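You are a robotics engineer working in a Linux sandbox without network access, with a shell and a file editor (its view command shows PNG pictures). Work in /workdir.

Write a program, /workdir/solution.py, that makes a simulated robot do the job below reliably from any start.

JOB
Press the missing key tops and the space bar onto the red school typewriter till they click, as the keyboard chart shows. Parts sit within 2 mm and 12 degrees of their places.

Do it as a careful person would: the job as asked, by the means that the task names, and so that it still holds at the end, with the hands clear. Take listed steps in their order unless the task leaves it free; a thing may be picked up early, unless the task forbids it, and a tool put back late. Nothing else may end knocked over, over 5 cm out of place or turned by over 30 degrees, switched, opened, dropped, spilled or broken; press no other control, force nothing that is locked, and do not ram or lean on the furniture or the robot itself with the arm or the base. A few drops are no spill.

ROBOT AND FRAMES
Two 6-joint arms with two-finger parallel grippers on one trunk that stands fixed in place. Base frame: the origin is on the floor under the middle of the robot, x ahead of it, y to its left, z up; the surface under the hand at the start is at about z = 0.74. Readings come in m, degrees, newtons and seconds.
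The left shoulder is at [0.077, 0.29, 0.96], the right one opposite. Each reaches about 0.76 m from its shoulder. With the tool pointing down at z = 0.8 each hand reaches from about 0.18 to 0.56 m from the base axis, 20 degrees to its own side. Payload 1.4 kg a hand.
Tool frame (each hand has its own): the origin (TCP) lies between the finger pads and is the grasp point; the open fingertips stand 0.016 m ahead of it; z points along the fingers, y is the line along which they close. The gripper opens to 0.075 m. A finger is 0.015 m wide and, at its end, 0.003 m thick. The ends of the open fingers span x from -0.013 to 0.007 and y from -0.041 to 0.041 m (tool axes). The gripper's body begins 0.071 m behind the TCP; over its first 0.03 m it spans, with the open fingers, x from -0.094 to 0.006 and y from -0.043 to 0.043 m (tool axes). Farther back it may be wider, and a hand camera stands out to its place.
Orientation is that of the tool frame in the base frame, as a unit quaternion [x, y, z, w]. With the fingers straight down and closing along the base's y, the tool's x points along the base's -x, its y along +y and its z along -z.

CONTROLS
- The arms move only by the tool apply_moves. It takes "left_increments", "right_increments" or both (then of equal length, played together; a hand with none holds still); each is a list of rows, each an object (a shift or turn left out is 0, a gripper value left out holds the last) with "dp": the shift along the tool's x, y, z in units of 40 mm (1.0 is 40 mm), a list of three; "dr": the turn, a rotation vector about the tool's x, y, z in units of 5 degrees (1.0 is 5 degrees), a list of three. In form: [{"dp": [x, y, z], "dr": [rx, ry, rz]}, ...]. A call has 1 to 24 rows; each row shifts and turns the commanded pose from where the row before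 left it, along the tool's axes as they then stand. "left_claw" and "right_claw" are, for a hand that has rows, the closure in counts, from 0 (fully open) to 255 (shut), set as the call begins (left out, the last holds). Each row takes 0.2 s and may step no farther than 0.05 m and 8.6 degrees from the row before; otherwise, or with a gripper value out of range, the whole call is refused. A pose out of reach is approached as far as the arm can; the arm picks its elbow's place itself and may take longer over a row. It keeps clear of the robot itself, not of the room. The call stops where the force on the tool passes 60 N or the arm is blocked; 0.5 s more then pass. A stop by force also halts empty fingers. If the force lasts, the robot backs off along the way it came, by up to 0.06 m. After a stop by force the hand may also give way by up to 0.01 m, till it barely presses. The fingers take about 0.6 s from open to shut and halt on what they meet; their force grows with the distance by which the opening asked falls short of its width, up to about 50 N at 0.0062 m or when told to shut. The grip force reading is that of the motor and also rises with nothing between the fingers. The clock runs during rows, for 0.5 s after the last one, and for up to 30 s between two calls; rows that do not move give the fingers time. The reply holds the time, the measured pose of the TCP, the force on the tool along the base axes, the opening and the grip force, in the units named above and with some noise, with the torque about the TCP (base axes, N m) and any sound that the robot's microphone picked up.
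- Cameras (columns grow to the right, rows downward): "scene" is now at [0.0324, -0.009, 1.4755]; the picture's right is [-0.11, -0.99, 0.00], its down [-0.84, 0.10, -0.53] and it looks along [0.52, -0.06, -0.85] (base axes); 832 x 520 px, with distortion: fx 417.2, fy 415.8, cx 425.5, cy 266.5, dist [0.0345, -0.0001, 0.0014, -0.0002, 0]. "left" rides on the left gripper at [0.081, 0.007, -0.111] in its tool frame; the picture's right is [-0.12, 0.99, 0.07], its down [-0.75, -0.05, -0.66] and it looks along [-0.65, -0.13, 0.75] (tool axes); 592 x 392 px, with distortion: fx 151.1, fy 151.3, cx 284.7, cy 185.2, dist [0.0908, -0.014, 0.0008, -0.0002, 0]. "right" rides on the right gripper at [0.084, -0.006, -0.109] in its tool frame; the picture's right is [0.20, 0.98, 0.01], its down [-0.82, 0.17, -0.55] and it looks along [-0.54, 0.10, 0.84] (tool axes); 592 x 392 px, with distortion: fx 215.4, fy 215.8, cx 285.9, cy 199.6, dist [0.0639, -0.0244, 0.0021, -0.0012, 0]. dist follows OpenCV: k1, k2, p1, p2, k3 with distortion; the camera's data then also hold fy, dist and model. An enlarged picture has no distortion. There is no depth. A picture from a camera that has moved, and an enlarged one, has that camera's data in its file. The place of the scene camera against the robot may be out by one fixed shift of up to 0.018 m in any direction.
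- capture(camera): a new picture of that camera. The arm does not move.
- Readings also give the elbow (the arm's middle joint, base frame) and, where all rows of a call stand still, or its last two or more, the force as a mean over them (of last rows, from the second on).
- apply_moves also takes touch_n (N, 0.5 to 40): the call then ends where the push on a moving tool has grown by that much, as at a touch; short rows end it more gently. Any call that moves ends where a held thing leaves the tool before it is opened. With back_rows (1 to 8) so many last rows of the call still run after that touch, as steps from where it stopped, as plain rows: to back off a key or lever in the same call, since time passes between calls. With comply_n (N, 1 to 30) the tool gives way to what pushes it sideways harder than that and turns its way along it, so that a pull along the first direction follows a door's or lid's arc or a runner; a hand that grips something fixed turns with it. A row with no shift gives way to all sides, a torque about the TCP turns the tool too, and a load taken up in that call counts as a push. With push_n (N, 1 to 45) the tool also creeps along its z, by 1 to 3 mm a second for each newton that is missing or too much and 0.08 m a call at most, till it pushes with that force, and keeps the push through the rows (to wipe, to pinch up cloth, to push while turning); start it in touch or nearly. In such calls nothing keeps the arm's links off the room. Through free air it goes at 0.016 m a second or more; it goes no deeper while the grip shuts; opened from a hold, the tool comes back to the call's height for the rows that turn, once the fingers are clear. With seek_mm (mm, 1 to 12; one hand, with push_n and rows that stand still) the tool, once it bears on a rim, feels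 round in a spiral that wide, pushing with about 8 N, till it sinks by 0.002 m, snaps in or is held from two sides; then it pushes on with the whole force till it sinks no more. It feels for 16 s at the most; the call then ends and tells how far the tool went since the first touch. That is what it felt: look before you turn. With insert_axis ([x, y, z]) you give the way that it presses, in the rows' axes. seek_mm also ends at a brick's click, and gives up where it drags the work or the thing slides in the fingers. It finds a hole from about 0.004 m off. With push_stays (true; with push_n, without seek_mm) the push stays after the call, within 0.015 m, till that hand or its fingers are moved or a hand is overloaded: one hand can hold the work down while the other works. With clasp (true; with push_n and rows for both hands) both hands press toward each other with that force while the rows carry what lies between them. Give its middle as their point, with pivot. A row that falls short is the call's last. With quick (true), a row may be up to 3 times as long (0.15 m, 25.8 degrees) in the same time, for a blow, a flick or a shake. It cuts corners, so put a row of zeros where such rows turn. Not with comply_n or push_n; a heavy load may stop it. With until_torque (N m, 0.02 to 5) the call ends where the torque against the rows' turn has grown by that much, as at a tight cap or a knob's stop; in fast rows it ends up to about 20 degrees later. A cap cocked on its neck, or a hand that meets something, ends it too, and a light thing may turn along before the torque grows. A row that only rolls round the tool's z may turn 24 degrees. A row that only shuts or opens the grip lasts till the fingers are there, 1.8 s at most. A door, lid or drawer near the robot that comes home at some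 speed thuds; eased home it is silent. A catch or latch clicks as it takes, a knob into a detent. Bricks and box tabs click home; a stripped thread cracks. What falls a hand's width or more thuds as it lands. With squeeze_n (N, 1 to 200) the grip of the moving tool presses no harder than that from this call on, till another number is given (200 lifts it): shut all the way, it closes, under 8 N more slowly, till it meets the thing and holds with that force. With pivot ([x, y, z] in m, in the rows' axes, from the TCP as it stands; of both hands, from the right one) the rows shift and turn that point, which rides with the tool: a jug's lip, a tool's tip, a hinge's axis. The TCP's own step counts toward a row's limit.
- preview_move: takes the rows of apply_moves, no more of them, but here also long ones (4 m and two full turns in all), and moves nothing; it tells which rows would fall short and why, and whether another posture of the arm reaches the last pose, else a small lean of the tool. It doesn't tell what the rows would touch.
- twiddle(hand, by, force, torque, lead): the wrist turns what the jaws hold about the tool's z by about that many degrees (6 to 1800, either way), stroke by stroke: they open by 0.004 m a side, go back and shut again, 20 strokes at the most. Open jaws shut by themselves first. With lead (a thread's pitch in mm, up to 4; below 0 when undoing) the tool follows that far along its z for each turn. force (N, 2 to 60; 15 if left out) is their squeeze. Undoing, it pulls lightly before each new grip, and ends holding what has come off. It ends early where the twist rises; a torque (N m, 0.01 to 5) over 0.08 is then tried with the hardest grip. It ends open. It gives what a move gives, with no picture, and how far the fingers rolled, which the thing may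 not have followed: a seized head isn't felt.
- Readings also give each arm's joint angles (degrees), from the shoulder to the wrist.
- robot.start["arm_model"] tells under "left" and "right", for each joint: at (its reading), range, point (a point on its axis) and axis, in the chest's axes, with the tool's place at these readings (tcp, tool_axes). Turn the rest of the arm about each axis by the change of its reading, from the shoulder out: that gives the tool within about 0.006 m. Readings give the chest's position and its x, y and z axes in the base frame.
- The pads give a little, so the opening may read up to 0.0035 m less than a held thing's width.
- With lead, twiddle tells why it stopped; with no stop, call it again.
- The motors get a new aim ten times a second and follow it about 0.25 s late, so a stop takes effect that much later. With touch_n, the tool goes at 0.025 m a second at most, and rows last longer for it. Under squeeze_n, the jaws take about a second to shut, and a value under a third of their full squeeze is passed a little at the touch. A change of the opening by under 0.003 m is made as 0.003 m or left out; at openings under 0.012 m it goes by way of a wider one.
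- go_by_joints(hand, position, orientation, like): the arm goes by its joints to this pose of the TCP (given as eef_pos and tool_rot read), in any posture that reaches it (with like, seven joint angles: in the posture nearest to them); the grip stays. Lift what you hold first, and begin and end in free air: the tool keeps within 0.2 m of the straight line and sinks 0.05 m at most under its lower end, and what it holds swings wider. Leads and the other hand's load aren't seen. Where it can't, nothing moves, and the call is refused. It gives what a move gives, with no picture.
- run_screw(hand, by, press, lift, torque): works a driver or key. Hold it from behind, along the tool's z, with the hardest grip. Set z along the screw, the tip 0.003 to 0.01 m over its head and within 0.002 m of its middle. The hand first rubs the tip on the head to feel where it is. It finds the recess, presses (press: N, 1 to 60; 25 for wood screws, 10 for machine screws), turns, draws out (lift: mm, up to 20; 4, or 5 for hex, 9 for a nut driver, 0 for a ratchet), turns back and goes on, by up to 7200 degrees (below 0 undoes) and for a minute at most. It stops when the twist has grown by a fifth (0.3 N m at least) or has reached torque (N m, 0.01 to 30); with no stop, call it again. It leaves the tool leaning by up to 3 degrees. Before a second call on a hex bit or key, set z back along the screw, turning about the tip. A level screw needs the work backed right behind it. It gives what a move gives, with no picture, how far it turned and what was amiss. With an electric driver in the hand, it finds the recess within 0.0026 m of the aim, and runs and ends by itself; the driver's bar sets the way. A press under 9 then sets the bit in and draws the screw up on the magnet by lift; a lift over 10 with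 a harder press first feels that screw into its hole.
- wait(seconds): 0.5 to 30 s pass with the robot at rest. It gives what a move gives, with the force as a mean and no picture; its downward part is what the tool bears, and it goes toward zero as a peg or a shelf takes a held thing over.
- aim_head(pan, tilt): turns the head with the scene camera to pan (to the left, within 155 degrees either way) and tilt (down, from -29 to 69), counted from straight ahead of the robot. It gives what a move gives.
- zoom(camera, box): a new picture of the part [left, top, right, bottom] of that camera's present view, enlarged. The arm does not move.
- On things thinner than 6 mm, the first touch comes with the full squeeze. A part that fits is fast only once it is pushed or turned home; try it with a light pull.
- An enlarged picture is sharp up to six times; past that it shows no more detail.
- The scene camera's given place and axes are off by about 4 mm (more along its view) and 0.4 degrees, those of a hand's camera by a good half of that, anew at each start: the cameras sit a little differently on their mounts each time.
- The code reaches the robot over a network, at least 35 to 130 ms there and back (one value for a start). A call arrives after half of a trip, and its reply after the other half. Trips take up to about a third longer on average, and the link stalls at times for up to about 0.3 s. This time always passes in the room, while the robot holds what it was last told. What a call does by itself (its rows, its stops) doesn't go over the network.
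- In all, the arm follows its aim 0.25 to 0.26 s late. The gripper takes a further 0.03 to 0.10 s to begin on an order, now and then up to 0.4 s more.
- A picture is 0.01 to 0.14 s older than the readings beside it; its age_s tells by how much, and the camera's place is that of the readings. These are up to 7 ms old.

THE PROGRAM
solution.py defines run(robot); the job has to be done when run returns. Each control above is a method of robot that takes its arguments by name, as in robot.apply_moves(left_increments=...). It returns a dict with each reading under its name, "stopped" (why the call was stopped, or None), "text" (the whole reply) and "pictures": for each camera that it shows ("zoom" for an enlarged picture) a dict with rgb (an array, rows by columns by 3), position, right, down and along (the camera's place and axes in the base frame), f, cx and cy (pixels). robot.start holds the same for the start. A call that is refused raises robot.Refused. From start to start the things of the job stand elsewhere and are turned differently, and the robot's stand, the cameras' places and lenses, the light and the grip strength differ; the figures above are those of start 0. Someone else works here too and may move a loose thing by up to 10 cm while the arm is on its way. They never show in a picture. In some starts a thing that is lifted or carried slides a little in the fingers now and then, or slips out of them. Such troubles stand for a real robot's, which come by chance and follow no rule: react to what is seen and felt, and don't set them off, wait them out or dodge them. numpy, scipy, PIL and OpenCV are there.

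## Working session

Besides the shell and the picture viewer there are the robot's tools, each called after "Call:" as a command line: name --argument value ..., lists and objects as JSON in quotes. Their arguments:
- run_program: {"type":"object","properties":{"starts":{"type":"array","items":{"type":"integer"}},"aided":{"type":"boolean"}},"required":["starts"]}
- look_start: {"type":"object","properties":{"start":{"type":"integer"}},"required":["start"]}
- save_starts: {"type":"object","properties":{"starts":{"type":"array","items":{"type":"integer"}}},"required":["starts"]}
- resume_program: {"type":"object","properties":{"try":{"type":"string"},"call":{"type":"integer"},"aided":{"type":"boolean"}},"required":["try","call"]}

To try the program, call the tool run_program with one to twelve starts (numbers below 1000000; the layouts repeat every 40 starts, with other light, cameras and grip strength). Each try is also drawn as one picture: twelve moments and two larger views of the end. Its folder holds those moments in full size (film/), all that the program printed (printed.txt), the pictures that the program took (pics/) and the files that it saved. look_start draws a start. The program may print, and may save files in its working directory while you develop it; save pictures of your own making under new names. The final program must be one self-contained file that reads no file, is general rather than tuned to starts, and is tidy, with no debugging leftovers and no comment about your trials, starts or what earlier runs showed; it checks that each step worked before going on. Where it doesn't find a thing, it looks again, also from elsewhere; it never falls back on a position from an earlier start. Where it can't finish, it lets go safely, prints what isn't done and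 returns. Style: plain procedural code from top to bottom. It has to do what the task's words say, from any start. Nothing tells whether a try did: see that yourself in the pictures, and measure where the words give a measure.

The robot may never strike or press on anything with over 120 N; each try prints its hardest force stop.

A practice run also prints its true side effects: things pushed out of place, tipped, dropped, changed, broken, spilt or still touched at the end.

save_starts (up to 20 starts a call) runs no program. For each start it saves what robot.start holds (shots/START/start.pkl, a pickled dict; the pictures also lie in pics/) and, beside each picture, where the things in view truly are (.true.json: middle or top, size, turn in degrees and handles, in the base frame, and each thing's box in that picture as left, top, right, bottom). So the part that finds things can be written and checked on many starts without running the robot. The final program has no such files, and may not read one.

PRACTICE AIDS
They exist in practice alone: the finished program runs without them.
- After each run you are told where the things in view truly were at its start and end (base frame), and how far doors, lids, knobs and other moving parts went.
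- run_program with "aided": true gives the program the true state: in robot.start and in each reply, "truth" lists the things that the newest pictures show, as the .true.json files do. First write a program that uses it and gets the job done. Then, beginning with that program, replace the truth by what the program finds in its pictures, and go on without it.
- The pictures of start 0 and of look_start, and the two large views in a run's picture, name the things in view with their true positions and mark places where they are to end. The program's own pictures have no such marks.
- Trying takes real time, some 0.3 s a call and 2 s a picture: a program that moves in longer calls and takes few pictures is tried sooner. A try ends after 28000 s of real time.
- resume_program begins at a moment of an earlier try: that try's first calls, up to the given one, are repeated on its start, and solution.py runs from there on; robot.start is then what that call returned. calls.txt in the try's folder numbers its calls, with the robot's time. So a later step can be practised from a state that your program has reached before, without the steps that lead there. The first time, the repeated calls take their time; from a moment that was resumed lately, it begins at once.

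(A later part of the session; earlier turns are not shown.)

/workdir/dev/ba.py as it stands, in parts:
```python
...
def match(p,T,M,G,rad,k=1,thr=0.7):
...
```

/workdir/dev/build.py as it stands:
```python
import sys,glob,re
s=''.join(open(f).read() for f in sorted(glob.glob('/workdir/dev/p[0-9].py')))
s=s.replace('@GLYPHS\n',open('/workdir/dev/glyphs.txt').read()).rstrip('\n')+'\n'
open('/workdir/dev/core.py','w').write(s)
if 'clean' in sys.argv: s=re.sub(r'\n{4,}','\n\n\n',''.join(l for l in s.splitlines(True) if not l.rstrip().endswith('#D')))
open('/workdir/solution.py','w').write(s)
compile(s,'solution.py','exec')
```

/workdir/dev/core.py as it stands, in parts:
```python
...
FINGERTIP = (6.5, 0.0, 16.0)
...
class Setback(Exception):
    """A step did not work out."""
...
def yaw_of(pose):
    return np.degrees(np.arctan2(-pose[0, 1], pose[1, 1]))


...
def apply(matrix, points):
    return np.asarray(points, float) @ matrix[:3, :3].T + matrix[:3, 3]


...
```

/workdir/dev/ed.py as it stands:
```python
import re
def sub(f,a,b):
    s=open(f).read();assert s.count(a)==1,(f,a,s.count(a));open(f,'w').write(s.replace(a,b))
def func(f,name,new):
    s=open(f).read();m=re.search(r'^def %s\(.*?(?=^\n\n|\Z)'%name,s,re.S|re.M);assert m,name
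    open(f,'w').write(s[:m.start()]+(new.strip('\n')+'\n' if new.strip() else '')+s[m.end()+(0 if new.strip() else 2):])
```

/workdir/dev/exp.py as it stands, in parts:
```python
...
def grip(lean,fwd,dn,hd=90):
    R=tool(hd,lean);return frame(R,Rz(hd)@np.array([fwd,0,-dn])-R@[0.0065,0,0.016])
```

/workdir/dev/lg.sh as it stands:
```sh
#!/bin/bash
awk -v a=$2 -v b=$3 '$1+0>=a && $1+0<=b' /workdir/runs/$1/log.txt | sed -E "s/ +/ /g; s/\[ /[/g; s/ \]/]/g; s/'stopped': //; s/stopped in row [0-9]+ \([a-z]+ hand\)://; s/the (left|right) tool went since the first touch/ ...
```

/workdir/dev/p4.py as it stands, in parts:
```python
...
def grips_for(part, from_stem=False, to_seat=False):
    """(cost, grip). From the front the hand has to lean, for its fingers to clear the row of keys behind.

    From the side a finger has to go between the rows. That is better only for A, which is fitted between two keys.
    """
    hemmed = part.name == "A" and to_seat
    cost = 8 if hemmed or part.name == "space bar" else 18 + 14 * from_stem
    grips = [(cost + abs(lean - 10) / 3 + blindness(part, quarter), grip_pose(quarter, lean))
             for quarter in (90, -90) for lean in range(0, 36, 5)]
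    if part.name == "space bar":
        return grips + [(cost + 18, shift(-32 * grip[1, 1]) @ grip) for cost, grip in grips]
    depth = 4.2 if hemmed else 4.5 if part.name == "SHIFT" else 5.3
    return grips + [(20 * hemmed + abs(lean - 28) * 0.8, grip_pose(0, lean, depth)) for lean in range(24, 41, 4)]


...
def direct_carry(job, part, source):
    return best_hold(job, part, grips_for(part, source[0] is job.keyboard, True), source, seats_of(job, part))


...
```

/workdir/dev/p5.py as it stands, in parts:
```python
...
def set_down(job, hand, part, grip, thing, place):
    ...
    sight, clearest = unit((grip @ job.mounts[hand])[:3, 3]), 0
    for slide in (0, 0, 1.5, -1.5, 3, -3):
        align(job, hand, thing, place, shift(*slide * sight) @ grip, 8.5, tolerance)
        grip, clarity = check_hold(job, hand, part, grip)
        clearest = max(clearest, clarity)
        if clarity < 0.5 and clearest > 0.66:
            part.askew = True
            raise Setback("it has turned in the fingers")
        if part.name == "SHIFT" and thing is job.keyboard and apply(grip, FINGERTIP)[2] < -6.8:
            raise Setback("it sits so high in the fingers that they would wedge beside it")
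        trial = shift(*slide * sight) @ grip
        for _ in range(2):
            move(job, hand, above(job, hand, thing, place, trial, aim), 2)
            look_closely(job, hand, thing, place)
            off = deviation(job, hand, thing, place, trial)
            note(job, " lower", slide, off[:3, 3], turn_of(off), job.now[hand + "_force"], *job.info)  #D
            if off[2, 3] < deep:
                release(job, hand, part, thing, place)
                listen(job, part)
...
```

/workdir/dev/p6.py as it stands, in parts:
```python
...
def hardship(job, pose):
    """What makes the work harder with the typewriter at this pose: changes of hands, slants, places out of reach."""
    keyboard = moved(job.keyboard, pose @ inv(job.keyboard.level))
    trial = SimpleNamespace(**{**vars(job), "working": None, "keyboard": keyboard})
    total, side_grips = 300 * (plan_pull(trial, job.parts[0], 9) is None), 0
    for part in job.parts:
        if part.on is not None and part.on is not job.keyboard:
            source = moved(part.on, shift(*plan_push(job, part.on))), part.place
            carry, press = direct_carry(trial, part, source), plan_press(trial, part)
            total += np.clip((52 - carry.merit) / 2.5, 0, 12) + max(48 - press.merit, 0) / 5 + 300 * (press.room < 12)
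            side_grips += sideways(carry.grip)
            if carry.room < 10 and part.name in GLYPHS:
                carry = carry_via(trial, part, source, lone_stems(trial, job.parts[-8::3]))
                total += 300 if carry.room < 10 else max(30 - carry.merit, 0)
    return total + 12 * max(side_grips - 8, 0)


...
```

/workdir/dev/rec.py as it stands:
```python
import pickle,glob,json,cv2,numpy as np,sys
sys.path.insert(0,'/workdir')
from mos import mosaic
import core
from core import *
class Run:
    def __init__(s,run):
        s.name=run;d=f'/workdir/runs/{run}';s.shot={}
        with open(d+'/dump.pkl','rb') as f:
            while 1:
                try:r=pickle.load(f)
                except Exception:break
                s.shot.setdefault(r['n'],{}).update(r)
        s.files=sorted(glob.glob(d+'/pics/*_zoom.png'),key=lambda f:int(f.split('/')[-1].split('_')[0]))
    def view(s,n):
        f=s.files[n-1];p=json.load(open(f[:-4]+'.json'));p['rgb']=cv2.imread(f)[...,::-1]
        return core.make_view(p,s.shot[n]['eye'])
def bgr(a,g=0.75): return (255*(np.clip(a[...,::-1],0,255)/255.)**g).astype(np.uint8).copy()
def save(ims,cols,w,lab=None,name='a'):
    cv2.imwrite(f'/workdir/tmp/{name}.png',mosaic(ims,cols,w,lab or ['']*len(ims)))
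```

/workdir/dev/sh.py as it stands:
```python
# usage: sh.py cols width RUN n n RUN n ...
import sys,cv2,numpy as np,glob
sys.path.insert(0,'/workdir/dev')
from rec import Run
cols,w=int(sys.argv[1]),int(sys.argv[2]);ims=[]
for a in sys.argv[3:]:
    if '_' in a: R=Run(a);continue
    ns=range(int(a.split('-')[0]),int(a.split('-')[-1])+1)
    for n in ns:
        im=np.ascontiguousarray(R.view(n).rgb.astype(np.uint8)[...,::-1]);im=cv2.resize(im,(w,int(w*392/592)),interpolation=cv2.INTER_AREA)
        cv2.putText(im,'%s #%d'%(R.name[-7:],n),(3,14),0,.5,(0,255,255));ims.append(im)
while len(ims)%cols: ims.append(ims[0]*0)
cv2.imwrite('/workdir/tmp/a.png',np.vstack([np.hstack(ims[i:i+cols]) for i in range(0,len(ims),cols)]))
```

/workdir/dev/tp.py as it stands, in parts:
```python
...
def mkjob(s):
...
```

```bash
cd /workdir; dev/lg.sh 052_start389 196 238 170; echo; dev/lg.sh 052_start388 233 309 170 | grep -v "align 8.5"; python3 dev/sh.py 4 400 052_start389 84-92 112
```

```text
 196.7 pushed [1.76 -1.58 -4.34] [-4.2, -1.2, 28.9] 30
 198.8 ! {'heard': 'snap'}
 198.8 pushed [2.98 -5.52 -11.68] [-2.5, -1.0, 40.2] 40
 201.4 SEATED bar True
 201.4 PART SHIFT right 35.0 0.0 28.0 [111.05 -106.2] 34.13
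 204.5 approach 35 #77 (5, 6, 60, 60, 0.11) [5.2, -0.6, 4.5]
 204.5 inspect #77 0.96 [-0.29 -0.28 0.] -0.21
 206.4 align 9 [1.67 5.36 1.89] [0.37 0.3 0.45] #78 (5, 7, 55, 56, 0.1) [1.1, -3.3, -0.6] m1 a0
 207.8 align 9 [0.88 -0.59 -1.91] [0.2 -0.05 0.38] #79 (6, 7, 53, 53, 0.1) [-0.9, 0.0, -0.0] m1 a1
 209.3 align 0 [0.93 -0.41 0.71] [0.16 -0.01 -0.31] #80 (7, 8, 51, 51, 0.08) [-1.5, 0.6, -0.2] m1 a0
 210.8 align 0 [-0.38 0.66 -0.42] [-0.53 -0.19 -0.22] #81 (7, 8, 50, 51, 0.08) [1.0, -0.6, 0.3] m1 a1
 213.1 gripped 15.7 15.42 6.1 [2.11 -0.15 11.27] [-0.11 -0.52 0.1] #82 (6, 7, 50, 50, 0.08) [-0.6, 0.3, 0.0]
 217.6 approach 45 #83 (17, 17, 0, 0, 0.21) [6.1, -2.8, 3.7]
 217.6 held #84 15.7 10.6 0.59 [0.13 -0.46 0.]
 219.3 align 16 [0.23 0.62 1.32] [-0.51 -0.17 -0.21] #85 (15, 15, 0, 0, 0.25) [-0.5, -1.2, -0.2] m1 a0
 220.8 align 8.5 [0.07 1.32 0.31] [0.1 0.04 -0.13] #86 (13, 13, 0, 0, 0.28) [0.2, -0.4, 0.7] m1 a0
 222.2 align 8.5 [0.92 -0.24 0.29] [0.05 0.03 -0.18] #87 (13, 13, 0, 0, 0.29) [-0.3, 0.1, -0.3] m1 a1
 223.7 align 8.5 [0.9 0.32 0.17] [0.14 -0.02 0.02] #88 (13, 13, 0, 0, 0.29) [-0.6, -0.2, -0.1] m1 a2
 225.1 align 8.5 [0.39 -0.87 0.82] [0.11 -0.04 0.09] #89 (13, 13, 0, 0, 0.29) [0.3, 0.1, -0.2] m1 a3
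 225.1 held #90 15.7 10.4 0.6 [0.08 0.05 0.]
 226.7 lower 0 [0.43 -0.23 3.02] [-0.25 -0.11 0.07] [-3.1, -1.3, 3.3] #91 (12, 13, 0, 0, 0.29) [-0.1, -0.0, -0.2]
 228.1 released [0.1, -0.2, 1.1] 20.6
 229.9 lifted 20.6
 232.2 PRESS SHIFT right 35.0 0.0 24.0 [111.05 -106.2] 34.81
 233.4 approach 22 #92 (18, 18, 0, 0, 0.21) [-0.2, 1.4, 0.2]
 233.4 inspect #92 0.41 [-1.6 -0.91 0.] -0.61
 234.9 inspect #93 0.0 [0. 0. 0.] 0.0
 237.0 inspect #94 0.47 [-0.68 1.78 0.] 1.85
 237.0 SETBACK it is no longer in its place

 234.0 SEATED bar True
 234.0 PART SHIFT right 35.0 0.0 28.0 [111.05 -106.2] 18.95
 237.3 approach 35 #92 (4, 7, 58, 58, 0.11) [-1.2, -0.7, -1.5]
 237.3 inspect #92 0.96 [-0.43 -0.22 0.] -0.17
 239.2 align 9 [-1.66 1.95 -2.34] [0.31 -0.16 0.22] #93 (6, 8, 55, 57, 0.1) [2.3, -0.5, -0.1] m1 a0
 240.8 align 0 [-0.44 -0.19 -0.23] [0.16 0.16 -0.02] #94 (6, 8, 51, 52, 0.1) [0.2, -0.1, 0.2] m1 a0
 242.5 align 0 [0.77 -0.44 -1.46] [-0.04 0.21 -0.05] #95 (5, 8, 49, 50, 0.1) [-0.2, 0.2, 0.1] m1 a1
 244.0 align 0 [-0.6 -0.62 1.15] [-0.07 0.23 -0.01] #96 (6, 8, 53, 53, 0.1) [0.2, 0.1, -0.1] m1 a2
 245.5 align 0 [0.98 -0.28 0.81] [-0.27 -0.3 -0.24] #97 (5, 8, 52, 52, 0.1) [-2.0, 0.0, 0.0] m1 a3
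 247.1 align 0 [-0.87 -0.85 -0.54] [0.08 -0.2 0.26] #98 (6, 8, 51, 52, 0.1) [1.7, 0.2, 0.1] m1 a4
 248.6 align 0 [-0.51 0.62 -0.46] [-0.04 0.11 0.12] #99 (6, 8, 51, 52, 0.1) [0.1, -0.4, 0.0] m1 a5
 250.5 gripped 15.5 15.89 8.2 [1.78 -0.89 11.31] [0.25 0.03 0.08] #100 (5, 7, 50, 51, 0.1) [0.1, 0.4, 0.4]
 255.5 approach 45 #101 (18, 18, 0, 0, 0.21) [-4.0, 3.8, -0.7]
 255.5 held #102 15.5 8.3 0.6 [0.06 1.84 0.]
 257.5 align 16 [-1.03 1.3 -0.64] [0.2 -0.08 -0.03] #103 (15, 15, 0, 0, 0.24) [0.8, -0.1, 0.6] m1 a0
 259.0 held #105 15.5 7.9 0.61 [0.16 -0.09 0.]
 259.0 SETBACK it sits so high in the fingers that they would wedge beside it
 262.6 approach 45 #106 (18, 18, 0, 0, 0.21) [-0.7, 0.7, -1.2]
 262.6 held #107 15.5 7.7 0.61 [0.06 1.83 0.]
 264.7 align 16 [-1.26 0.59 0.95] [-0.15 -0.07 -0.15] #108 (15, 15, 0, 0, 0.24) [-0.0, -0.6, 0.8] m1 a0
 267.9 held #111 15.5 8.8 0.61 [0.16 -0.06 0.]
 267.9 SETBACK it sits so high in the fingers that they would wedge beside it
 272.9 approach 45 #112 (4, 5, 58, 58, 0.12) [-3.0, -0.2, -0.7]
 272.9 held #113 15.5 8.2 0.65 [0.04 1.95 0.]
 274.9 align 16 [-3.18 0.02 2.08] [-0.22 -0.27 0.15] #114 (5, 7, 55, 55, 0.1) [3.0, 0.0, -0.1] m1 a0
 276.5 align 16 [0.08 -0.04 -0.95] [0.12 -0.16 -0.08] #115 (5, 7, 53, 53, 0.11) [-0.1, -0.1, 0.5] m1 a1
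 278.0 held #117 15.5 7.9 0.57 [0.16 0.03 0.]
 279.6 lower 0 [1.38 1.94 3.4] [0.55 0.18 0.29] [1.2, -0.7, 4.4] #118 (5, 7, 50, 51, 0.1) [0.5, -0.7, 0.5]
 280.7 lower 0 [1.37 2.21 3.3] [0.78 -0.12 -0.15] [-0.2, 0.0, 4.0] #119 (5, 7, 50, 51, 0.1) [-2.5, 0.4, -0.5]
 286.3 held #123 15.5 8.0 0.52 [0.17 0.12 0.]
 287.8 lower 0 [1.71 0.39 3.27] [0.07 -0.14 -0.25] [-1.8, 0.1, 2.6] #124 (5, 7, 50, 51, 0.1) [-2.0, 0.2, -0.2]
 288.9 lower 0 [1.26 1.95 3.36] [0.58 -0.34 0.04] [0.1, -0.6, 2.2] #125 (5, 7, 51, 52, 0.1) [-0.6, -0.3, -0.3]
 292.9 held #128 15.5 8.0 0.52 [0.14 0.18 0.]
 294.3 lower 1.5 [1.08 -0.75 3.24] [0.27 -0.07 -0.03] [-0.3, -0.5, 0.7] #129 (5, 7, 51, 52, 0.1) [-0.2, -0.3, 0.3]
 295.2 lower 1.5 [1.18 -0.05 2.64] [0.32 -0.09 -0.05] [-2.3, 1.1, 1.3] #130 (5, 7, 51, 52, 0.11) [-1.3, 0.2, -0.3]
 296.9 released [0.7, -0.4, 0.7] 19.6
 298.7 lifted 19.6
 300.9 PART SHIFT right 35.0 0.0 40.0 [111.05 -106.2] 20.68
 302.2 approach 35 #131 (4, 7, 55, 56, 0.11) [0.7, 0.5, -0.4]
 302.2 inspect #131 0.3 [2.52 3.8 0.] 1.99
 303.8 inspect #132 0.0 [0. 0. 0.] 0.0
 305.9 inspect #133 0.0 [0. 0. 0.] 0.0
 305.9 SETBACK it is no longer in its place
 308.2 FETCH SHIFT [509.05 -405.23 770.25]
```

View /workdir/tmp/a.png

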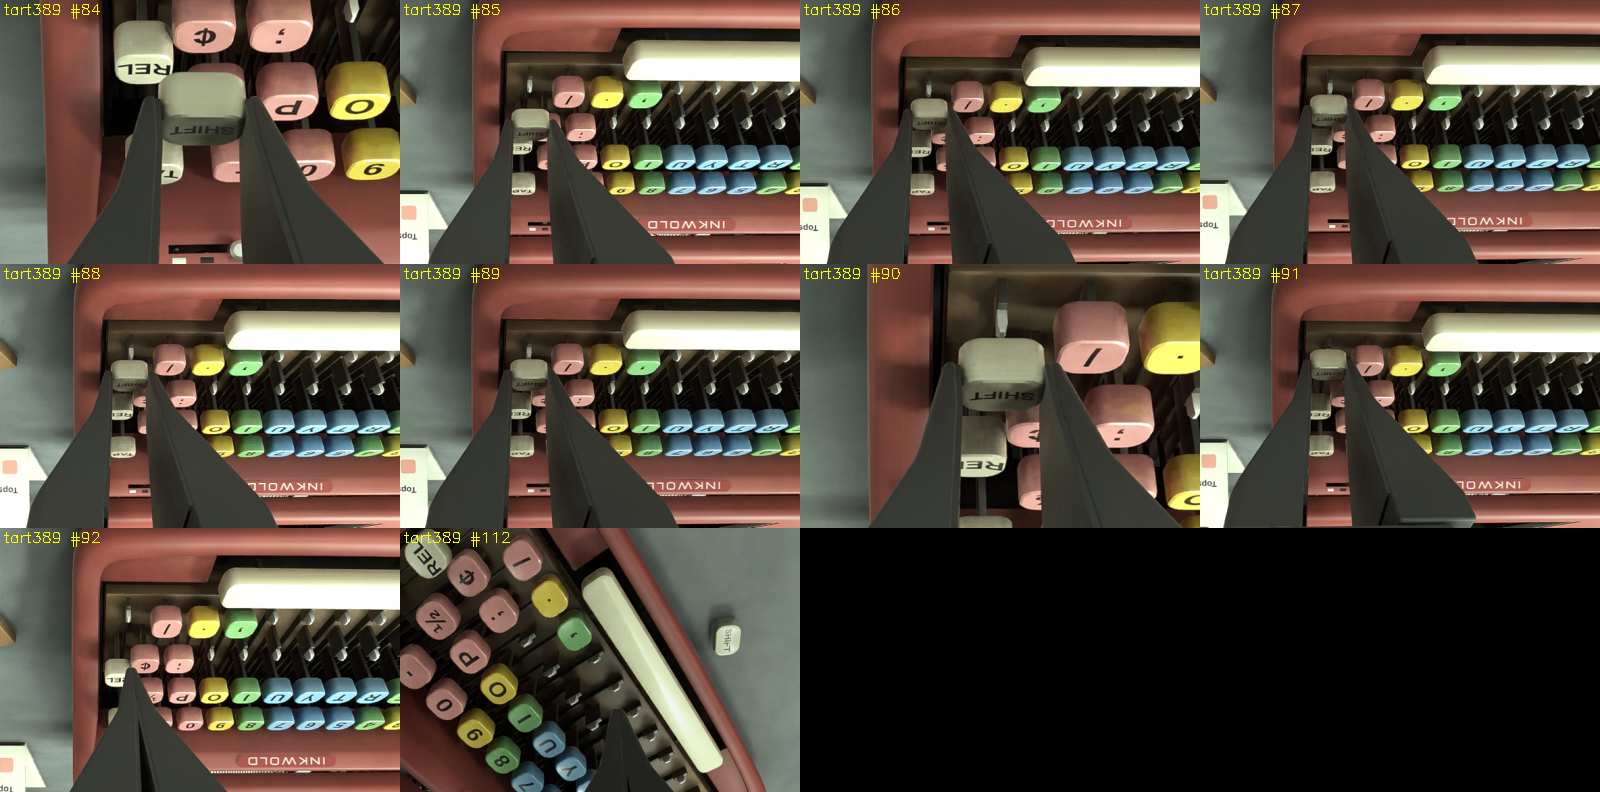

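```bash
cd /workdir/dev; cat > j4.py <<'EOF'
import re,glob,numpy as np,collections,sys
C=collections.Counter();R=collections.defaultdict(list)
lo=int(sys.argv[1]) if len(sys.argv)>1 else 30
for d in sorted(glob.glob('/workdir/runs/0[2-9][0-9]_*/log.txt')):
    n=int(d.split('/')[-2][:3])
    if n<lo or n==43: continue
    T=open(d).read();sz=re.search(r'size (\S+)',T)
    if not sz: continue
    segs=re.split(r'\n(?=\s*\S+ (?:PART|FETCH) )',T)
    for s in segs:
        m=re.match(r'\s*(\S+) PART (\S+) (\S+) \S+ (\S+) (\S+) \[(.*?)\]',s)
        if not m or m[2]=='space' or 'released' not in s or 'PRESS' not in s and 'stayed' not in s: continue
        name=m[2]+('' if m[2]!='SHIFT' else 'R' if float(m[6].split()[0])>0 else 'L')+("'" if abs(float(m[4]))>45 else '')
        C[name]+=1
        a,b=s.split('released',1)
        low=np.array(re.findall(r'lower \S+ \[(.*?)\]',a)[-1].split(),float)
        g=re.search(r'gripped (\S+)',a);rel=re.match(r' \[(.*?)\] (\S+)',b)
        ins=re.search(r'inspect #\d+ (\S+) \[(.*?)\] (\S+)',b)
        if ins and float(ins[1])>.7: R[name].append(float(ins[3]))
        if 'no longer' in b or 'stayed' in b or 'not sit' in b: print(d.split('/')[-2],m[1],name,m[5],sz[1],low,g and g[1],rel[1],rel[2],re.findall(r'SETBACK (.{15})',b)[:3])
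print({k:v for k,v in sorted(C.items())})
for k in ('SHIFTR','SHIFTL','M','L','K','A',"A'"): print(k,np.percentile(R[k],[5,25,50,75,95,100]).round(1))
EOF
python3 j4.py | cut -c1-700
```

```text
036_start59 1540.3 G 28.0 0.9612 [0.03 0.02 1.98] 14.1 -0.7, -0.7, -0.4 17.3 ['it does not sit']
037_start61 256.4 SHIFTR 28.0 0.9422 [0.11 0.07 3.18] 15.8 -0.5, -0.2, 2.8 19.8 ['it is no longer']
039_start130 952.1 A 28.0 0.9367 [-0.05 -0.16  1.84] 13.6 0.9, -0.6, 2.4 15.0 ['it is no longer']
051_start349 202.9 SHIFTR 28.0 0.9382 [ 0.41 -0.56  2.46] 15.6 -2.5, -0.8, 4.1 19.6 ['it is no longer']
052_start389 201.4 SHIFTR 28.0 0.9234 [ 0.43 -0.23  3.02] 15.7 0.1, -0.2, 1.1 20.6 ['it is no longer']
{'A': 63, "A'": 66, 'B': 128, "B'": 2, 'C': 123, "C'": 8, 'D': 118, "D'": 13, 'F': 120, "F'": 10, 'G': 124, "G'": 6, 'H': 96, "H'": 35, 'J': 120, "J'": 12, 'K': 120, "K'": 4, 'L': 121, "L'": 10, 'M': 92, "M'": 39, 'N': 124, "N'": 6, 'S': 129, "S'": 3, 'SHIFTL': 121, "SHIFTL'": 9, 'SHIFTR': 127, "SHIFTR'": 8, 'V': 119, "V'": 12, 'X': 123, "X'": 7, 'Z': 117, "Z'": 15}
SHIFTR [0.2 1.3 1.4 1.5 1.6 1.8]
SHIFTL [0.9 1.  1.1 1.2 1.3 1.7]
M [1.1 1.2 1.3 1.4 1.5 1.6]
L [1.  1.1 1.3 1.4 1.4 1.5]
K [1.  1.1 1.3 1.4 1.5 1.6]
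A [0.2 1.1 1.2 1.4 1.5 1.6]
A' [1.  1.  1.  1.1 1.2 1.5]
```

```bash
cd /workdir/dev; cat > /tmp/t2.py <<'EOF'
import sys; sys.path.insert(0,'/workdir/dev')
from core import *
import re,glob,collections
D=collections.defaultdict(list)
for d in sorted(glob.glob('/workdir/runs/0[45][0-9]_*/log.txt')):
    n=int(d.split('/')[-2][:3])
    if n<45: continue
    T=open(d).read();sz=re.search(r'size (\S+)',T)
    for s in re.split(r'\n(?=\s*\S+ (?:PART|FETCH) )',T):
        m=re.match(r'\s*(\S+) PART (\S+) (\S+) \S+ (\S+) (\S+) \[(.*?)\]',s)
        g=re.search(r'gripped \S+ \S+ \S+ \[(.*?)\]',s)
        if not m or not g or m[2]=='space' or abs(float(m[4]))>45: continue
        al=np.array(re.findall(r'align 0 \[(.*?)\]',s.split('gripped')[0])[-1].split(),float)
        L=np.radians(float(m[5]));h=np.array(g[1].split(),float)-FINGERTIP
        depth=-(h[0]*np.sin(L)+h[2]*np.cos(L))
        H=re.search(r'held #\d+ \S+ \S+ (\S+) \[(.*?)\]',s)
        D[m[2] if m[2] in('SHIFT','A') else 'x'].append((depth,depth+al[2],float(H[2].split()[1]) if H else 0))
for k,v in D.items(): print(k,len(v),np.percentile(v,[1,10,50,90,99],axis=0).T.round(1).tolist())
EOF
python3 /tmp/t2.py; grep -n "depth = " p4.py; grep -n "def places_in" -A8 p1.py
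```

```text
A 71 [[3.7, 4.1, 5.0, 6.2, 7.1], [3.9, 4.2, 5.0, 6.1, 6.8], [-5.1, -0.5, 0.2, 0.9, 1.4]]
SHIFT 168 [[3.7, 4.2, 5.0, 5.5, 6.3], [3.8, 4.5, 4.9, 5.5, 5.9], [-4.0, -0.4, 0.3, 1.0, 2.2]]
x 1217 [[4.6, 5.1, 5.8, 6.4, 7.0], [4.9, 5.3, 5.8, 6.3, 7.0], [-7.6, -0.5, 0.2, 1.2, 3.3]]
29:    depth = 4.2 if hemmed else 4.5 if part.name == "SHIFT" else 5.3
206:def places_in(rows):
207-    return [(name, shift(x + pitch * i, y, z)) for names, x, pitch, y, z in rows for i, name in enumerate(names)]
208-
209-
210-def label_marks():
211-    return [(glyph, shift(x, LABEL_Y, LABEL_Z) @ scaled(LABEL_SIZE)) for glyph, x in LABEL]
212-
213-
```

```bash
cd /workdir/dev; cat > j5.py <<'EOF'
import re,glob,numpy as np,collections,sys
C=collections.defaultdict(list)
lo=int(sys.argv[1]) if len(sys.argv)>1 else 36
for d in sorted(glob.glob('/workdir/runs/0[2-9][0-9]_*/log.txt')):
    n=int(d.split('/')[-2][:3])
    if n<lo or n==43: continue
    T=open(d).read()
    for s in re.split(r'\n(?=\s*\S+ (?:PART|FETCH|PRESS) )',T):
        m=re.match(r'\s*(\S+) PART (\S+) (\S+) \S+ (\S+) (\S+) \[(.*?)\]',s)
        if not m or m[2]=='space' or 'gripped' not in s: continue
        name=(m[2] if m[2] in 'A' else 'x' if m[2]!='SHIFT' else 'SR' if float(m[6].split()[0])>0 else 'SL')+m[4]
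        low=re.findall(r'lower (\S+) \[(.*?)\].*#\d+ \((\d+),',s);sb=[x for x in re.findall(r'SETBACK (.{12})',s) if 'practice' not in x]
        C[name].append((len(low),sb))
        if name.startswith('SR') and name!='SR0.0' and low: print(d.split('/')[-2],name,m[5],[(a,float(b.split()[2])) for a,b,c in low][:6],low[0][2],sb)
for k,v in sorted(C.items()): print(k,len(v),'>2 lowers',sum(a>2 for a,b in v),collections.Counter(b[0] for a,b in v if b))
EOF
python3 j5.py | cut -c1-250
```

```text
036_start73 SR90.0 0.0 [('0', 2.37)] 5 []
037_start61 SR-90.0 0.0 [('0', 2.69)] 13 []
037_start73 SR90.0 10.0 [('0', 2.7)] 7 []
045_start57 SR-90.0 15.0 [('0', 2.8)] 12 []
046_start0 SR90.0 10.0 [('0', 1.37)] 8 []
046_start151 SR90.0 10.0 [('0', 2.73)] 6 []
046_start2 SR90.0 30.0 [('0', 1.3)] 10 []
047_start177 SR-90.0 15.0 [('0', 2.74)] 12 []
048_start273 SR90.0 5.0 [('0', 1.72)] 6 []
049_start313 SR90.0 0.0 [('0', 4.36), ('0', 1.83)] 6 []
A-90.0 11 >2 lowers 1 Counter()
A0.0 119 >2 lowers 4 Counter()
A90.0 71 >2 lowers 7 Counter({'lost from si': 6})
SL-90.0 7 >2 lowers 1 Counter()
SL0.0 119 >2 lowers 1 Counter({'it slipped f': 1})
SL90.0 4 >2 lowers 0 Counter()
SR-90.0 3 >2 lowers 0 Counter()
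SR0.0 130 >2 lowers 13 Counter({'it slipped f': 1, 'it sits so h': 1})
SR90.0 8 >2 lowers 0 Counter({'it slipped f': 1})
x-90.0 115 >2 lowers 6 Counter({'it slipped f': 3, 'the hand cou': 2})
x0.0 1838 >2 lowers 15 Counter({'it slipped f': 6, 'the hand cou': 4, 'the hand did': 2, 'lost from si': 2, 'it could not': 1})
x90.0 132 >2 lowers 4 Counter({'lost from si': 13, 'it slipped f': 2, 'it has turne': 1})
```

```bash
cd /workdir/dev; python3 - <<'EOF'
from ed import *
sub('p5.py','''        if part.name == "SHIFT" and thing is job.keyboard and apply(grip, FINGERTIP)[2] < -6.8:
            raise Setback("it sits so high in the fingers that they would wedge beside it")
''','')
sub('p4.py','''    From the side a finger has to go between the rows. That is better only for A, which is fitted between two keys.
    """
    hemmed = part.name == "A" and to_seat
''','''    From the side a finger has to go between the rows. That is better only where a finger would wedge in the row:
    at A, which is fitted between two keys, and at the right SHIFT, which stands close to its neighbour.
    """
    hemmed = to_seat and (part.name == "A" or part.name == "SHIFT" and part.seat[0, 3] > 0)
''')
sub('p4.py','depth = 4.2 if hemmed else 4.5','depth = 4.0 if hemmed else 4.5')
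sub('p6.py','max(side_grips - 8, 0)','max(side_grips - 9, 0)')
EOF
cd ..; python3 dev/build.py; cd dev; python3 th0.py; cat > /tmp/t1.py <<'EOF'
import sys; sys.path.insert(0,'/workdir/dev')
from tp import *
o=[]
for s in range(40):
    job=mkjob(s);p=job.parts[1];c=direct_carry(job,p,(p.on,p.place))
    o.append('%d:%s%d/%d r%d'%(s,c.hand[0],round(yaw_of(c.grip)-90),round(np.degrees(np.arcsin(-c.grip[2,0]))),c.room))
print(*o)
EOF
python3 /tmp/t1.py
```

```text
0:1/1 1:20/3 2:17/1 3:3932/10 4:342/1 5:8/0 6:6/3 7:12/2 8:1378/0 9:21/1 10:56/0 11:7/1 12:12/0 13:18/0 14:171/7 15:55/1 16:9938/10 17:2851/13 18:22/1 19:13939/17 20:122/1 21:85/4 22:24/0 23:141/0 24:2816/2 25:17/0 26:5/1 27:9316/15 28:94/0 29:107/0 30:395/0 31:14/1 32:71/4 33:13351/17 34:85/6 35:10/2 36:10/2 37:9289/13 38:9/0 39:12/1
110.00853511492657
0:r-90/0 r32 1:r-90/10 r35 2:r-90/5 r31 3:r90/35 r-35 4:r0/28 r35 5:r0/28 r35 6:r-90/5 r35 7:r0/28 r35 8:r0/28 r35 9:r-90/0 r30 10:r0/28 r35 11:r0/28 r35 12:r0/28 r35 13:r0/28 r35 14:r90/30 r35 15:r0/28 r35 16:r90/35 r-91 17:l-90/15 r31 18:r-90/10 r28 19:r-90/35 r-233 20:r-90/10 r24 21:r0/28 r35 22:r0/28 r35 23:r0/28 r35 24:r0/40 r33 25:r0/28 r35 26:r-90/0 r31 27:r90/35 r-26 28:r0/28 r35 29:r0/28 r35 30:r0/32 r31 31:r0/28 r35 32:r0/28 r35 33:l-90/25 r-151 34:r0/28 r34 35:r0/28 r35 36:r0/28 r35 37:r90/35 r-4 38:r0/28 r35 39:r-90/5 r35
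```

```bash
cd /workdir/dev; cat > j6.py <<'EOF'
import sys; sys.path.insert(0,'/workdir/dev')
from core import *
import re,glob,collections
rows=[]
for d in sorted(glob.glob('/workdir/runs/0[2345][0-9]_*/log.txt')):
    n=int(d.split('/')[-2][:3])
    if n<25 or n==43: continue
    T=open(d).read();sz=re.search(r'size (\S+)',T)
    for s in re.split(r'\n(?=\s*\S+ (?:PART|FETCH) )',T):
        m=re.match(r'\s*(\S+) PART (\S+) (\S+) \S+ (\S+) (\S+) \[(.*?)\]',s)
        g=re.search(r'gripped (\S+) \S+ \S+ \[(.*?)\]',s)
        if not m or not g or m[2]!='SHIFT' or abs(float(m[4]))>45 or float(m[6].split()[0])<100 or 'released' not in s: continue
        L=np.radians(float(m[5]));h=np.array(g[2].split(),float)-FINGERTIP
        depth=-(h[0]*np.sin(L)+h[2]*np.cos(L))
        a,b=s.split('released',1)
        H=sum(float(y.split()[1]) for x,y in re.findall(r'held #\d+ \S+ \S+ (\S+) \[(.*?)\]',a) if float(x)>.56)
        lows=re.findall(r'lower \S+ \[(.*?)\] \[.*?\] \[(.*?)\]',a);low=np.array(lows[-1][0].split(),float)
        ins=re.search(r'inspect #\d+ (\S+) \[(.*?)\] (\S+)',b);rel=re.match(r' \[(.*?)\] (\S+)',b)
        if float(sz[1])<0.95 and rel: rows.append((round(depth+H/2-low[2],1),d.split('/')[-2],sz[1],m[5],round(depth,1),round(H,1),low.round(1),len(lows),lows[-1][1],round(float(rel[2])-float(g[1]),1),ins and ins[3],re.findall(r'SETBACK (.{12})',b)[:1]))
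for r in sorted(rows,key=lambda r:r[0]): print(*r)
EOF
python3 j6.py | cut -c1-130
```

```text
0.8 049_start217 0.9343 28.0 4.0 -0.2 [ 0.4 -0.3  3.1] 1 -2.5, 0.2, 0.9 4.0 1.62 []
1.1 050_start335 0.9362 28.0 4.2 -0.3 [-0.1  0.5  2.9] 1 0.0, 0.2, 1.1 4.7 1.56 []
1.4 039_start124 0.9416 28.0 4.6 -0.2 [0.2 0.2 3.1] 1 0.1, 0.0, 0.4 3.5 0.17 []
1.4 042_start144 0.9197 40.0 4.1 0 [-0.  -0.3  2.7] 1 -1.7, -0.3, 1.3 4.9 1.42 []
1.6 045_start39 0.9392 28.0 4.1 -0.1 [ 0.1 -0.1  2.5] 1 2.2, 1.0, -0.2 4.0 1.56 []
1.6 051_start366 0.9384 28.0 4.8 -0.1 [ 0.3 -0.4  3.2] 1 0.5, -0.1, 1.5 4.0 1.33 []
1.7 045_start144 0.9200 28.0 4.5 -0.2 [0.1 0.1 2.7] 1 -1.8, -0.1, 0.9 4.9 1.45 []
1.8 042_start151 0.9114 28.0 5.0 -0.1 [0.3 0.  3.2] 1 0.2, 0.2, 0.5 5.0 1.58 []
1.9 045_start38 0.9304 28.0 4.2 0.3 [-0.  -0.   2.5] 1 -2.2, -0.4, 1.5 3.4 1.42 []
1.9 047_start201 0.9179 28.0 5.3 -0.4 [ 0.3 -0.4  3.2] 3 -3.6, -1.6, 5.5 3.8 1.49 []
1.9 052_start395 0.9334 28.0 4.6 0.9 [ 0.1 -0.3  3.2] 1 0.1, -0.1, 3.5 4.1 1.24 []
2.0 051_start371 0.9114 28.0 4.1 -0.2 [-0.   0.1  2. ] 1 0.8, 1.0, -0.6 3.5 1.38 []
2.1 045_start181 0.9284 28.0 4.8 0.0 [ 0.2 -0.4  2.8] 1 0.2, -0.1, 2.0 3.8 1.43 []
2.1 045_start36 0.9269 28.0 4.8 -0.3 [ 0.2 -0.1  2.5] 2 -1.5, -0.7, 8.5 4.9 1.44 []
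2.1 050_start321 0.9179 28.0 4.7 0.0 [0.4 0.5 2.6] 5 -0.9, 0.3, 0.8 4.2 1.57 []
2.2 052_start391 0.9463 28.0 4.9 -0.3 [0.2 0.1 2.6] 2 -3.1, -1.7, 6.6 4.7 0.16 []
2.3 039_start131 0.9277 28.0 5.1 -0.2 [0.1 0.  2.7] 1 -1.9, 1.2, 5.8 4.0 1.7 []
2.3 042_start149 0.9313 28.0 5.2 -0.1 [ 0.2 -0.   2.9] 1 -0.3, -0.5, 0.9 3.6 1.67 []
2.3 049_start297 0.9461 24.0 5.0 -0.5 [0.3 0.3 2.4] 2 -1.2, -0.3, 1.3 5.0 1.51 []
2.3 052_start385 0.9233 28.0 4.9 0.1 [ 0.2 -0.2  2.7] 1 -0.9, 0.0, 2.4 3.9 1.31 []
2.4 027_start64 0.9196 28.0 4.5 -0.5 [0.  0.  1.9] 1 0.5, -0.3, 0.5 4.9 1.7 []
2.5 042_start145 0.9343 28.0 5.4 0.0 [0.3 0.2 2.8] 1 -0.8, 0.3, 0.9 4.8 1.37 []
2.5 047_start203 0.9383 28.0 5.1 -0.1 [ 0.1 -0.4  2.6] 2 -2.8, -0.7, 5.5 4.5 1.32 []
2.5 050_start349 0.9387 28.0 4.3 0.0 [0.  0.3 1.8] 1 -0.7, 0.3, 0.6 5.1 1.49 []
2.6 037_start68 0.9306 28.0 5.5 0.1 [0.3 0.1 2.9] 1 0.0, -0.1, 5.8 5.0 1.41 []
2.6 052_start389 0.9234 28.0 5.3 0.1 [0.3 0.4 2.8] 3 -1.8, -1.2, 0.6 4.9 1.42 []
2.7 045_start184 0.9070 28.0 5.2 -0.0 [0.  0.2 2.4] 2 0.9, 1.6, 4.6 4.9 1.47 []
2.7 048_start257 0.9402 28.0 4.9 0 [0.2 0.1 2.2] 2 1.8, -0.3, 3.0 5.0 1.42 []
2.7 050_start341 0.9319 28.0 5.5 -0.1 [0.2 0.4 2.7] 1 -4.4, -1.5, 3.1 3.8 1.31 []
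2.7 052_start399 0.9130 28.0 5.1 1.3 [ 0.2 -0.2  3.1] 1 0.0, 0.2, 0.8 5.1 1.43 []
2.8 037_start43 0.9325 28.0 5.5 -0.4 [ 0.1 -0.2  2.5] 1 0.2, 1.3, 2.2 3.6 1.43 []
2.8 037_start61 0.9422 28.0 5.7 0.5 [0.1 0.1 3.2] 3 -1.5, -0.3, 3.4 4.0 -0.23 ['it is no lon']
2.8 039_start130 0.9367 28.0 5.1 1.1 [-0.1  0.1  2.9] 1 0.3, 0.1, 1.4 4.5 1.3 []
2.9 045_start188 0.9154 28.0 5.3 0.4 [0.2 0.1 2.7] 1 -2.1, -0.5, 5.6 4.8 1.45 []
2.9 047_start137 0.9300 28.0 5.5 0.1 [0.4 0.5 2.7] 1 0.8, -0.5, 1.9 3.4 1.26 []
3.0 037_start41 0.9318 28.0 5.9 0.1 [0.3 0.1 2.9] 1 -1.1, -0.2, 2.0 4.1 1.47 []
3.0 052_start389 0.9234 28.0 6.2 -0.4 [ 0.4 -0.2  3. ] 1 -3.1, -1.3, 3.3 4.9 -0.61 ['it is no lon']
3.1 036_start48 0.9472 28.0 5.2 0.2 [-0.  -0.2  2.2] 2 -0.6, 0.5, 2.9 4.8 0.08 []
3.2 049_start283 0.9484 28.0 6.0 0 [-0.   1.   2.8] 5 -0.5, -0.7, 6.4 4.6 1.53 []
3.2 051_start349 0.9382 28.0 3.1 5.2 [ 0.4 -0.6  2.5] 1 -1.6, -1.9, 2.4 4.0 0.0 ['it is no lon']
3.4 027_start55 0.9459 28.0 6.2 0.1 [ 0.2 -0.3  2.9] 2 -3.0, -1.5, 10.6 4.8 1.45 []
4.1 036_start68 0.9310 28.0 6.3 0.5 [0.2 0.5 2.4] 6 0.9, 0.0, 3.4 5.0 1.42 []
```

```bash
cd /workdir/dev; sed -i 's/depth = 4.0 if hemmed/depth = 3.8 if hemmed/' p4.py; cd ..; python3 dev/build.py; python3 - <<'EOF'
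import glob,re,collections
C=collections.defaultdict(list);n=0
for f in sorted(glob.glob('runs/04[5-9]*/log.txt')+glob.glob('runs/05*/log.txt')):
    n+=1
    for k in set(re.findall(r'SETBACK (.*)',open(f).read())): C[k[:50]].append(f.split('/')[1].replace('_start','/'))
print(n)
for k,v in sorted(C.items(),key=lambda x:-len(x[1])): print(len(v),k,' '.join(v))
EOF
```

```text
91
14 the hand could not be brought to its place 045/188 045/57 046/137 046/151 046/177 046/2 046/97 047/233 048/219 048/242 049/299 049/313 050/343 050/354
13 it slipped from the fingers 046/137 046/177 046/97 047/177 048/205 048/97 049/219 049/283 049/313 050/330 051/349 052/386 052/396
9 it is no longer in its place 045/35 047/219 048/206 048/97 049/313 050/340 051/349 052/388 052/389
9 it could not be slid within reach 047/203 048/217 048/219 048/259 048/273 049/219 049/283 049/296 052/376
7 the hand did not get there 046/137 046/177 046/97 047/177 047/219 048/217 048/97
7 it fell and could not be picked up 047/219 048/205 048/97 049/283 051/349 052/389 052/396
5 the fingers did not close on it 045/57 047/137 047/177 047/97 049/313
5 lost from sight 046/0 047/219 048/219 050/343 051/366
4 it fell and was not found 047/177 048/206 048/242 049/313
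4 it is out of reach 047/219 048/217 048/219 050/349
3 practice drop 048/205 048/206 048/242
2 the typewriter and its two racks were not all foun 045/137 045/97
1 it did not click 045/57
1 its stem is taken 045/57
1 it fell, and how it lies could not be made out 047/219
1 practice stuck 048/242
1 it fell out of reach 049/313
1 it has turned in the fingers 049/313
1 its socket did not find the stem 050/324
1 it sits so high in the fingers that they would wed 052/388
```

```bash
cd /workdir; dev/lg.sh 052_start389 239 440 150 | grep -v approach; echo; dev/lg.sh 052_start396 425 500 150 | grep -v approach; python3 dev/sh.py 4 400 052_start389 135 140 162 184 205 222 226 227
```

```text
 239.2 FETCH SHIFT [496.87 -198.02 776.72]
 245.1 seek #103 0.3 [42.3 -111.93 42.41] [495.56 -129.28 780.92]
 252.8 LOST #111 (0, 0, 10, 10, 17.06) None
 252.8 seek #112 0.25 [38.8 -111.93 40.41] [496.15 -123.5 777.71]
 262.2 pinched #117 0.0 [-1.13 -2.42 -0.18] [1.3, 1.9, 3.3]
 263.9 SETBACK it fell and could not be picked up
 266.0 FETCH SHIFT [496.87 -198.02 776.72]
 274.6 seek #126 0.34 [-286.27 46.3 -11.36] [441.12 -86.48 750.78]
 284.5 LOST #134 (0, 0, 6, 6, 17.75) None
 284.5 seek #135 0.51 [-4.59 -162.51 5.91] [447.99 -79.35 745.56]
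 290.9 LOST #138 (2, 2, 0, 0, 6.74) None
 292.0 LOST #139 (0, 0, 0, 0, inf) None
 294.4 ! {' the force on the tool passed its limit at 60 N (the readings are from after the stop); '}
 294.4 pinched #140 0.0 [-1.76 -0.14 0.89] [1.1, -0.2, -0.4]
 296.1 SETBACK it fell and could not be picked up
 298.2 FETCH SHIFT [449.89 -78.17 742.71]
 305.4 seek #149 0.48 [-9.16 -155.55 6.37] [459.24 -72.68 749.14]
 314.8 LOST #157 (0, 0, 5, 7, 20.32) None
 314.8 seek #158 0.52 [-10.66 -154.55 6.87] [456.01 -73.51 745.4]
 319.8 LOST #159 (2, 2, 0, 0, 10.18) None
 321.1 LOST #160 (1, 1, 0, 0, 21.6) None
 322.4 LOST #161 (0, 0, 0, 0, inf) None
 323.5 blocked at 4 [-11.4, 0.1, 15.7]
 326.3 pinched #162 0.0 [-1.7 -0.4 2.86] [-1.5, -1.7, 0.5]
 327.9 SETBACK it fell and could not be picked up
 330.1 FETCH SHIFT [457.8 -72.32 743.06]
 338.1 seek #171 0.5 [8.93 -156.9 9.2] [458.35 -89.48 751.09]
 347.6 LOST #179 (0, 0, 0, 0, inf) None
 347.6 seek #180 0.52 [7.93 -155.4 7.7] [454.81 -91.16 746.56]
 352.8 LOST #181 (1, 1, 0, 0, 21.83) None
 354.0 LOST #182 (1, 1, 0, 0, 22.61) None
 355.1 LOST #183 (0, 0, 0, 0, inf) None
 356.5 blocked at 4 [-17.7, -2.6, 26.4]
 358.9 pinched #184 0.0 [-6.42 3.85 11.81] [-13.5, 0.7, 20.7]
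 361.7 SETBACK it fell and could not be picked up
 363.9 FETCH SHIFT [456.62 -90.01 743.75]
 371.9 LOST #192 (0, 0, 0, 0, inf) None
 371.9 seek #193 0.5 [9.03 -156.27 4.79] [458.46 -90.14 747.25]
 381.5 LOST #201 (0, 0, 0, 0, inf) None
 381.5 seek #202 0.51 [7.53 -154.77 7.79] [455.14 -91.22 746.84]
 385.9 LOST #203 (1, 1, 0, 0, 22.73) None
 387.0 LOST #204 (1, 1, 0, 0, 22.29) None
 388.2 blocked at 12 [-10.3, -4.8, 14.6]
 390.7 pinched #205 0.0 [0.96 0.53 12.07] [-0.6, 0.6, 0.7]
 392.4 SETBACK it fell and could not be picked up
 394.5 FETCH SHIFT [457.08 -90.08 743.86]
 401.3 LOST #213 (0, 0, 0, 0, inf) None
 401.3 seek #214 0.49 [8.65 -156.1 7.25] [458.68 -90.51 749.89]
 411.0 LOST #222 (0, 0, 0, 0, inf) None
 411.0 seek #223 0.52 [7.65 -154.6 7.25] [455.81 -91.27 745.9]
 417.7 LOST #226 (1, 1, 0, 0, 22.67) None
 418.9 LOST #227 (1, 1, 0, 0, 22.25) None
 422.2 pinched #228 11.6 [0.38 0.07 -0.55] [-0.1, -0.1, -0.2]

 426.1 held #195 15.2 12.7 0.68 [-0.21 -4.01 0.]
 428.3 ! {' the held thing left the tool; '}
 428.3 SETBACK it slipped from the fingers
 430.5 FETCH SHIFT [404.6 33.3 812.]
 433.9 LOST #197 (0, 0, 8, 8, 20.79) None
 438.5 seek #204 0.39 [-95.83 -98.83 34.88] [421.16 32.47 773.52]
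 441.8 LOST #206 (0, 0, 0, 0, inf) None
 444.7 LOST #209 (1, 1, 28, 28, 1.55) None
 447.4 seek #213 0.36 [-95.33 -95.83 30.88] [418.96 33.1 770.4]
 454.9 LOST #217 (0, 0, 0, 0, inf) None
 456.1 blocked at 0 [-6.9, 1.1, 17.8]
 458.1 ! {' the held thing left the tool; '}
 458.1 pinched #218 0.0 [2.13 5.93 6.92] [-0.9, -1.2, 0.7]
 459.7 SETBACK it fell and could not be picked up
 461.8 FETCH SHIFT [422.23 31.82 770.6]
 467.2 LOST #220 (0, 0, 0, 0, inf) None
 469.4 LOST #223 (1, 1, 32, 32, 2.14) None
 471.6 seek #227 0.53 [-102.76 -107.85 33.03] [415.85 41.51 772.4]
 474.9 LOST #229 (0, 0, 6, 6, 19.86) None
 479.9 seek #236 0.6 [-102.26 -105.85 31.53] [413.92 42.35 771.78]
 492.9 pinched #241 15.8 [0.38 -0.58 -1.85] [-0.3, -0.3, 1.0]
```

View /workdir/tmp/a.png

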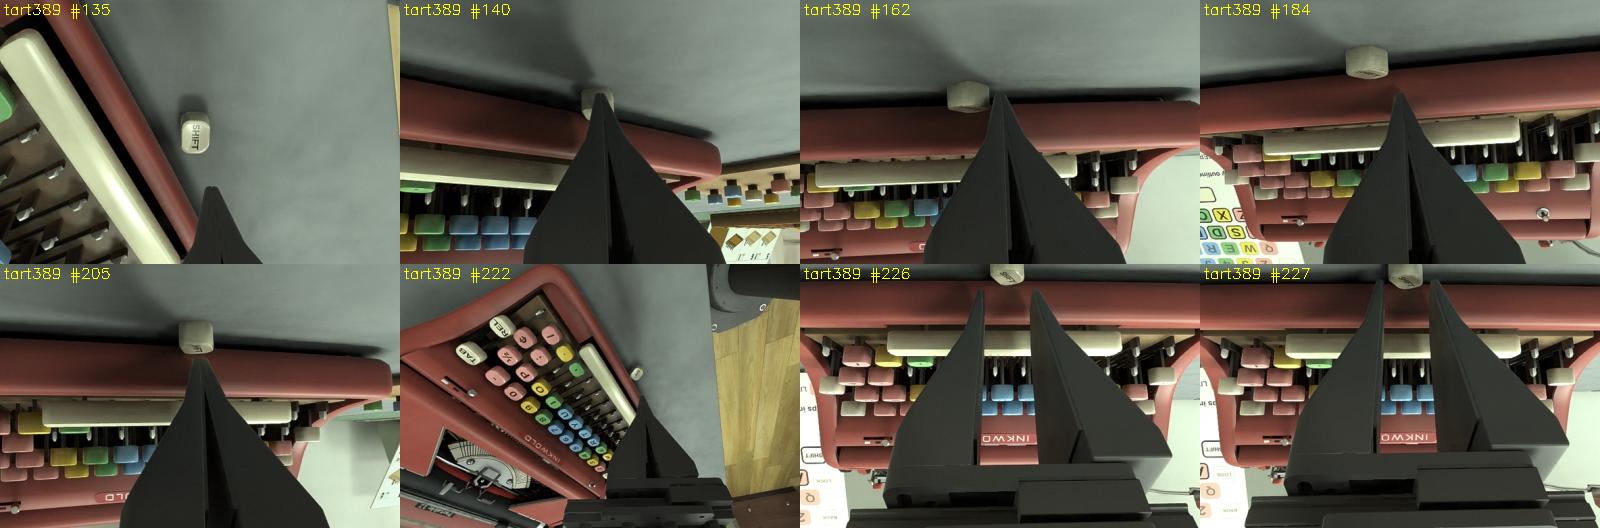

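```bash
cd /workdir; cat dev/build.py; python3 dev/build.py clean; wc solution.py; awk 'length>120' solution.py | wc -l; python3 -m pyflakes solution.py 2>&1 | head; grep -n -i -E "note\(|pickle|truth|LIMIT|DROPS|open\(|\.info|#D|time\." solution.py | head; grep -n "#" solution.py | cut -c1-150
```

```text
import sys,glob,re
s=''.join(open(f).read() for f in sorted(glob.glob('/workdir/dev/p[0-9].py')))
s=s.replace('@GLYPHS\n',open('/workdir/dev/glyphs.txt').read()).rstrip('\n')+'\n'
open('/workdir/dev/core.py','w').write(s)
if 'clean' in sys.argv: s=re.sub(r'\n{4,}','\n\n\n',''.join(l for l in s.splitlines(True) if not l.rstrip().endswith('#D')))
open('/workdir/solution.py','w').write(s)
compile(s,'solution.py','exec')
 1782 12327 91291 solution.py
0
python3.13: No module named pyflakes
1323:        if not ahead or "limit" in str(job.now["stopped"]) or norm((aim - reached)[:3, 3]) > 100:
21:# Outlines of the lettering, in tenths of a millimetre from the middle of a key.
98:# Rows of the keyboard: legends, x of the first key, pitch, y, z.
126:# Boxes round the typewriter: left, right, front, back, top.
134:# Its housing more closely, for the fingers: middle of the top and size of each box.
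137:# For sliding it: its outline and how its weight bears on the table.
143:# Where to take it (the front rim, either knob of its roller), with which opening and with which leans of the hand.
144:# At the left knob the hand has to pass under the return lever.
148:# The racks: pegs, label, and the board's half width, front, top, bottom and back without and with the bar.
155:# Where a loose key can be laid between the pegs.
158:# The room of the chart, seen from midway between the racks: left, right, front, back.
161:# The corner of the fingertips that faces the camera, in the tool frame.
163:# Points on the outer sides of the fingers, opened for a loose key.
167:# Points on the gripper's body, wrist and camera that have to stay off the typewriter.
172:# How far from their expected places marks are sought, pass by pass.
184:# ---------------------------------------------------------------- geometry
248:# ---------------------------------------------------------------- measuring in pictures
457:# ---------------------------------------------------------------- moving the arms
610:# ---------------------------------------------------------------- finding the things
826:# ---------------------------------------------------------------- choosing hands and grips
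945:# ---------------------------------------------------------------- picking and pressing
1182:# ---------------------------------------------------------------- sliding things within reach
1448:# ---------------------------------------------------------------- getting back a key that fell
1659:# ---------------------------------------------------------------- the job
```

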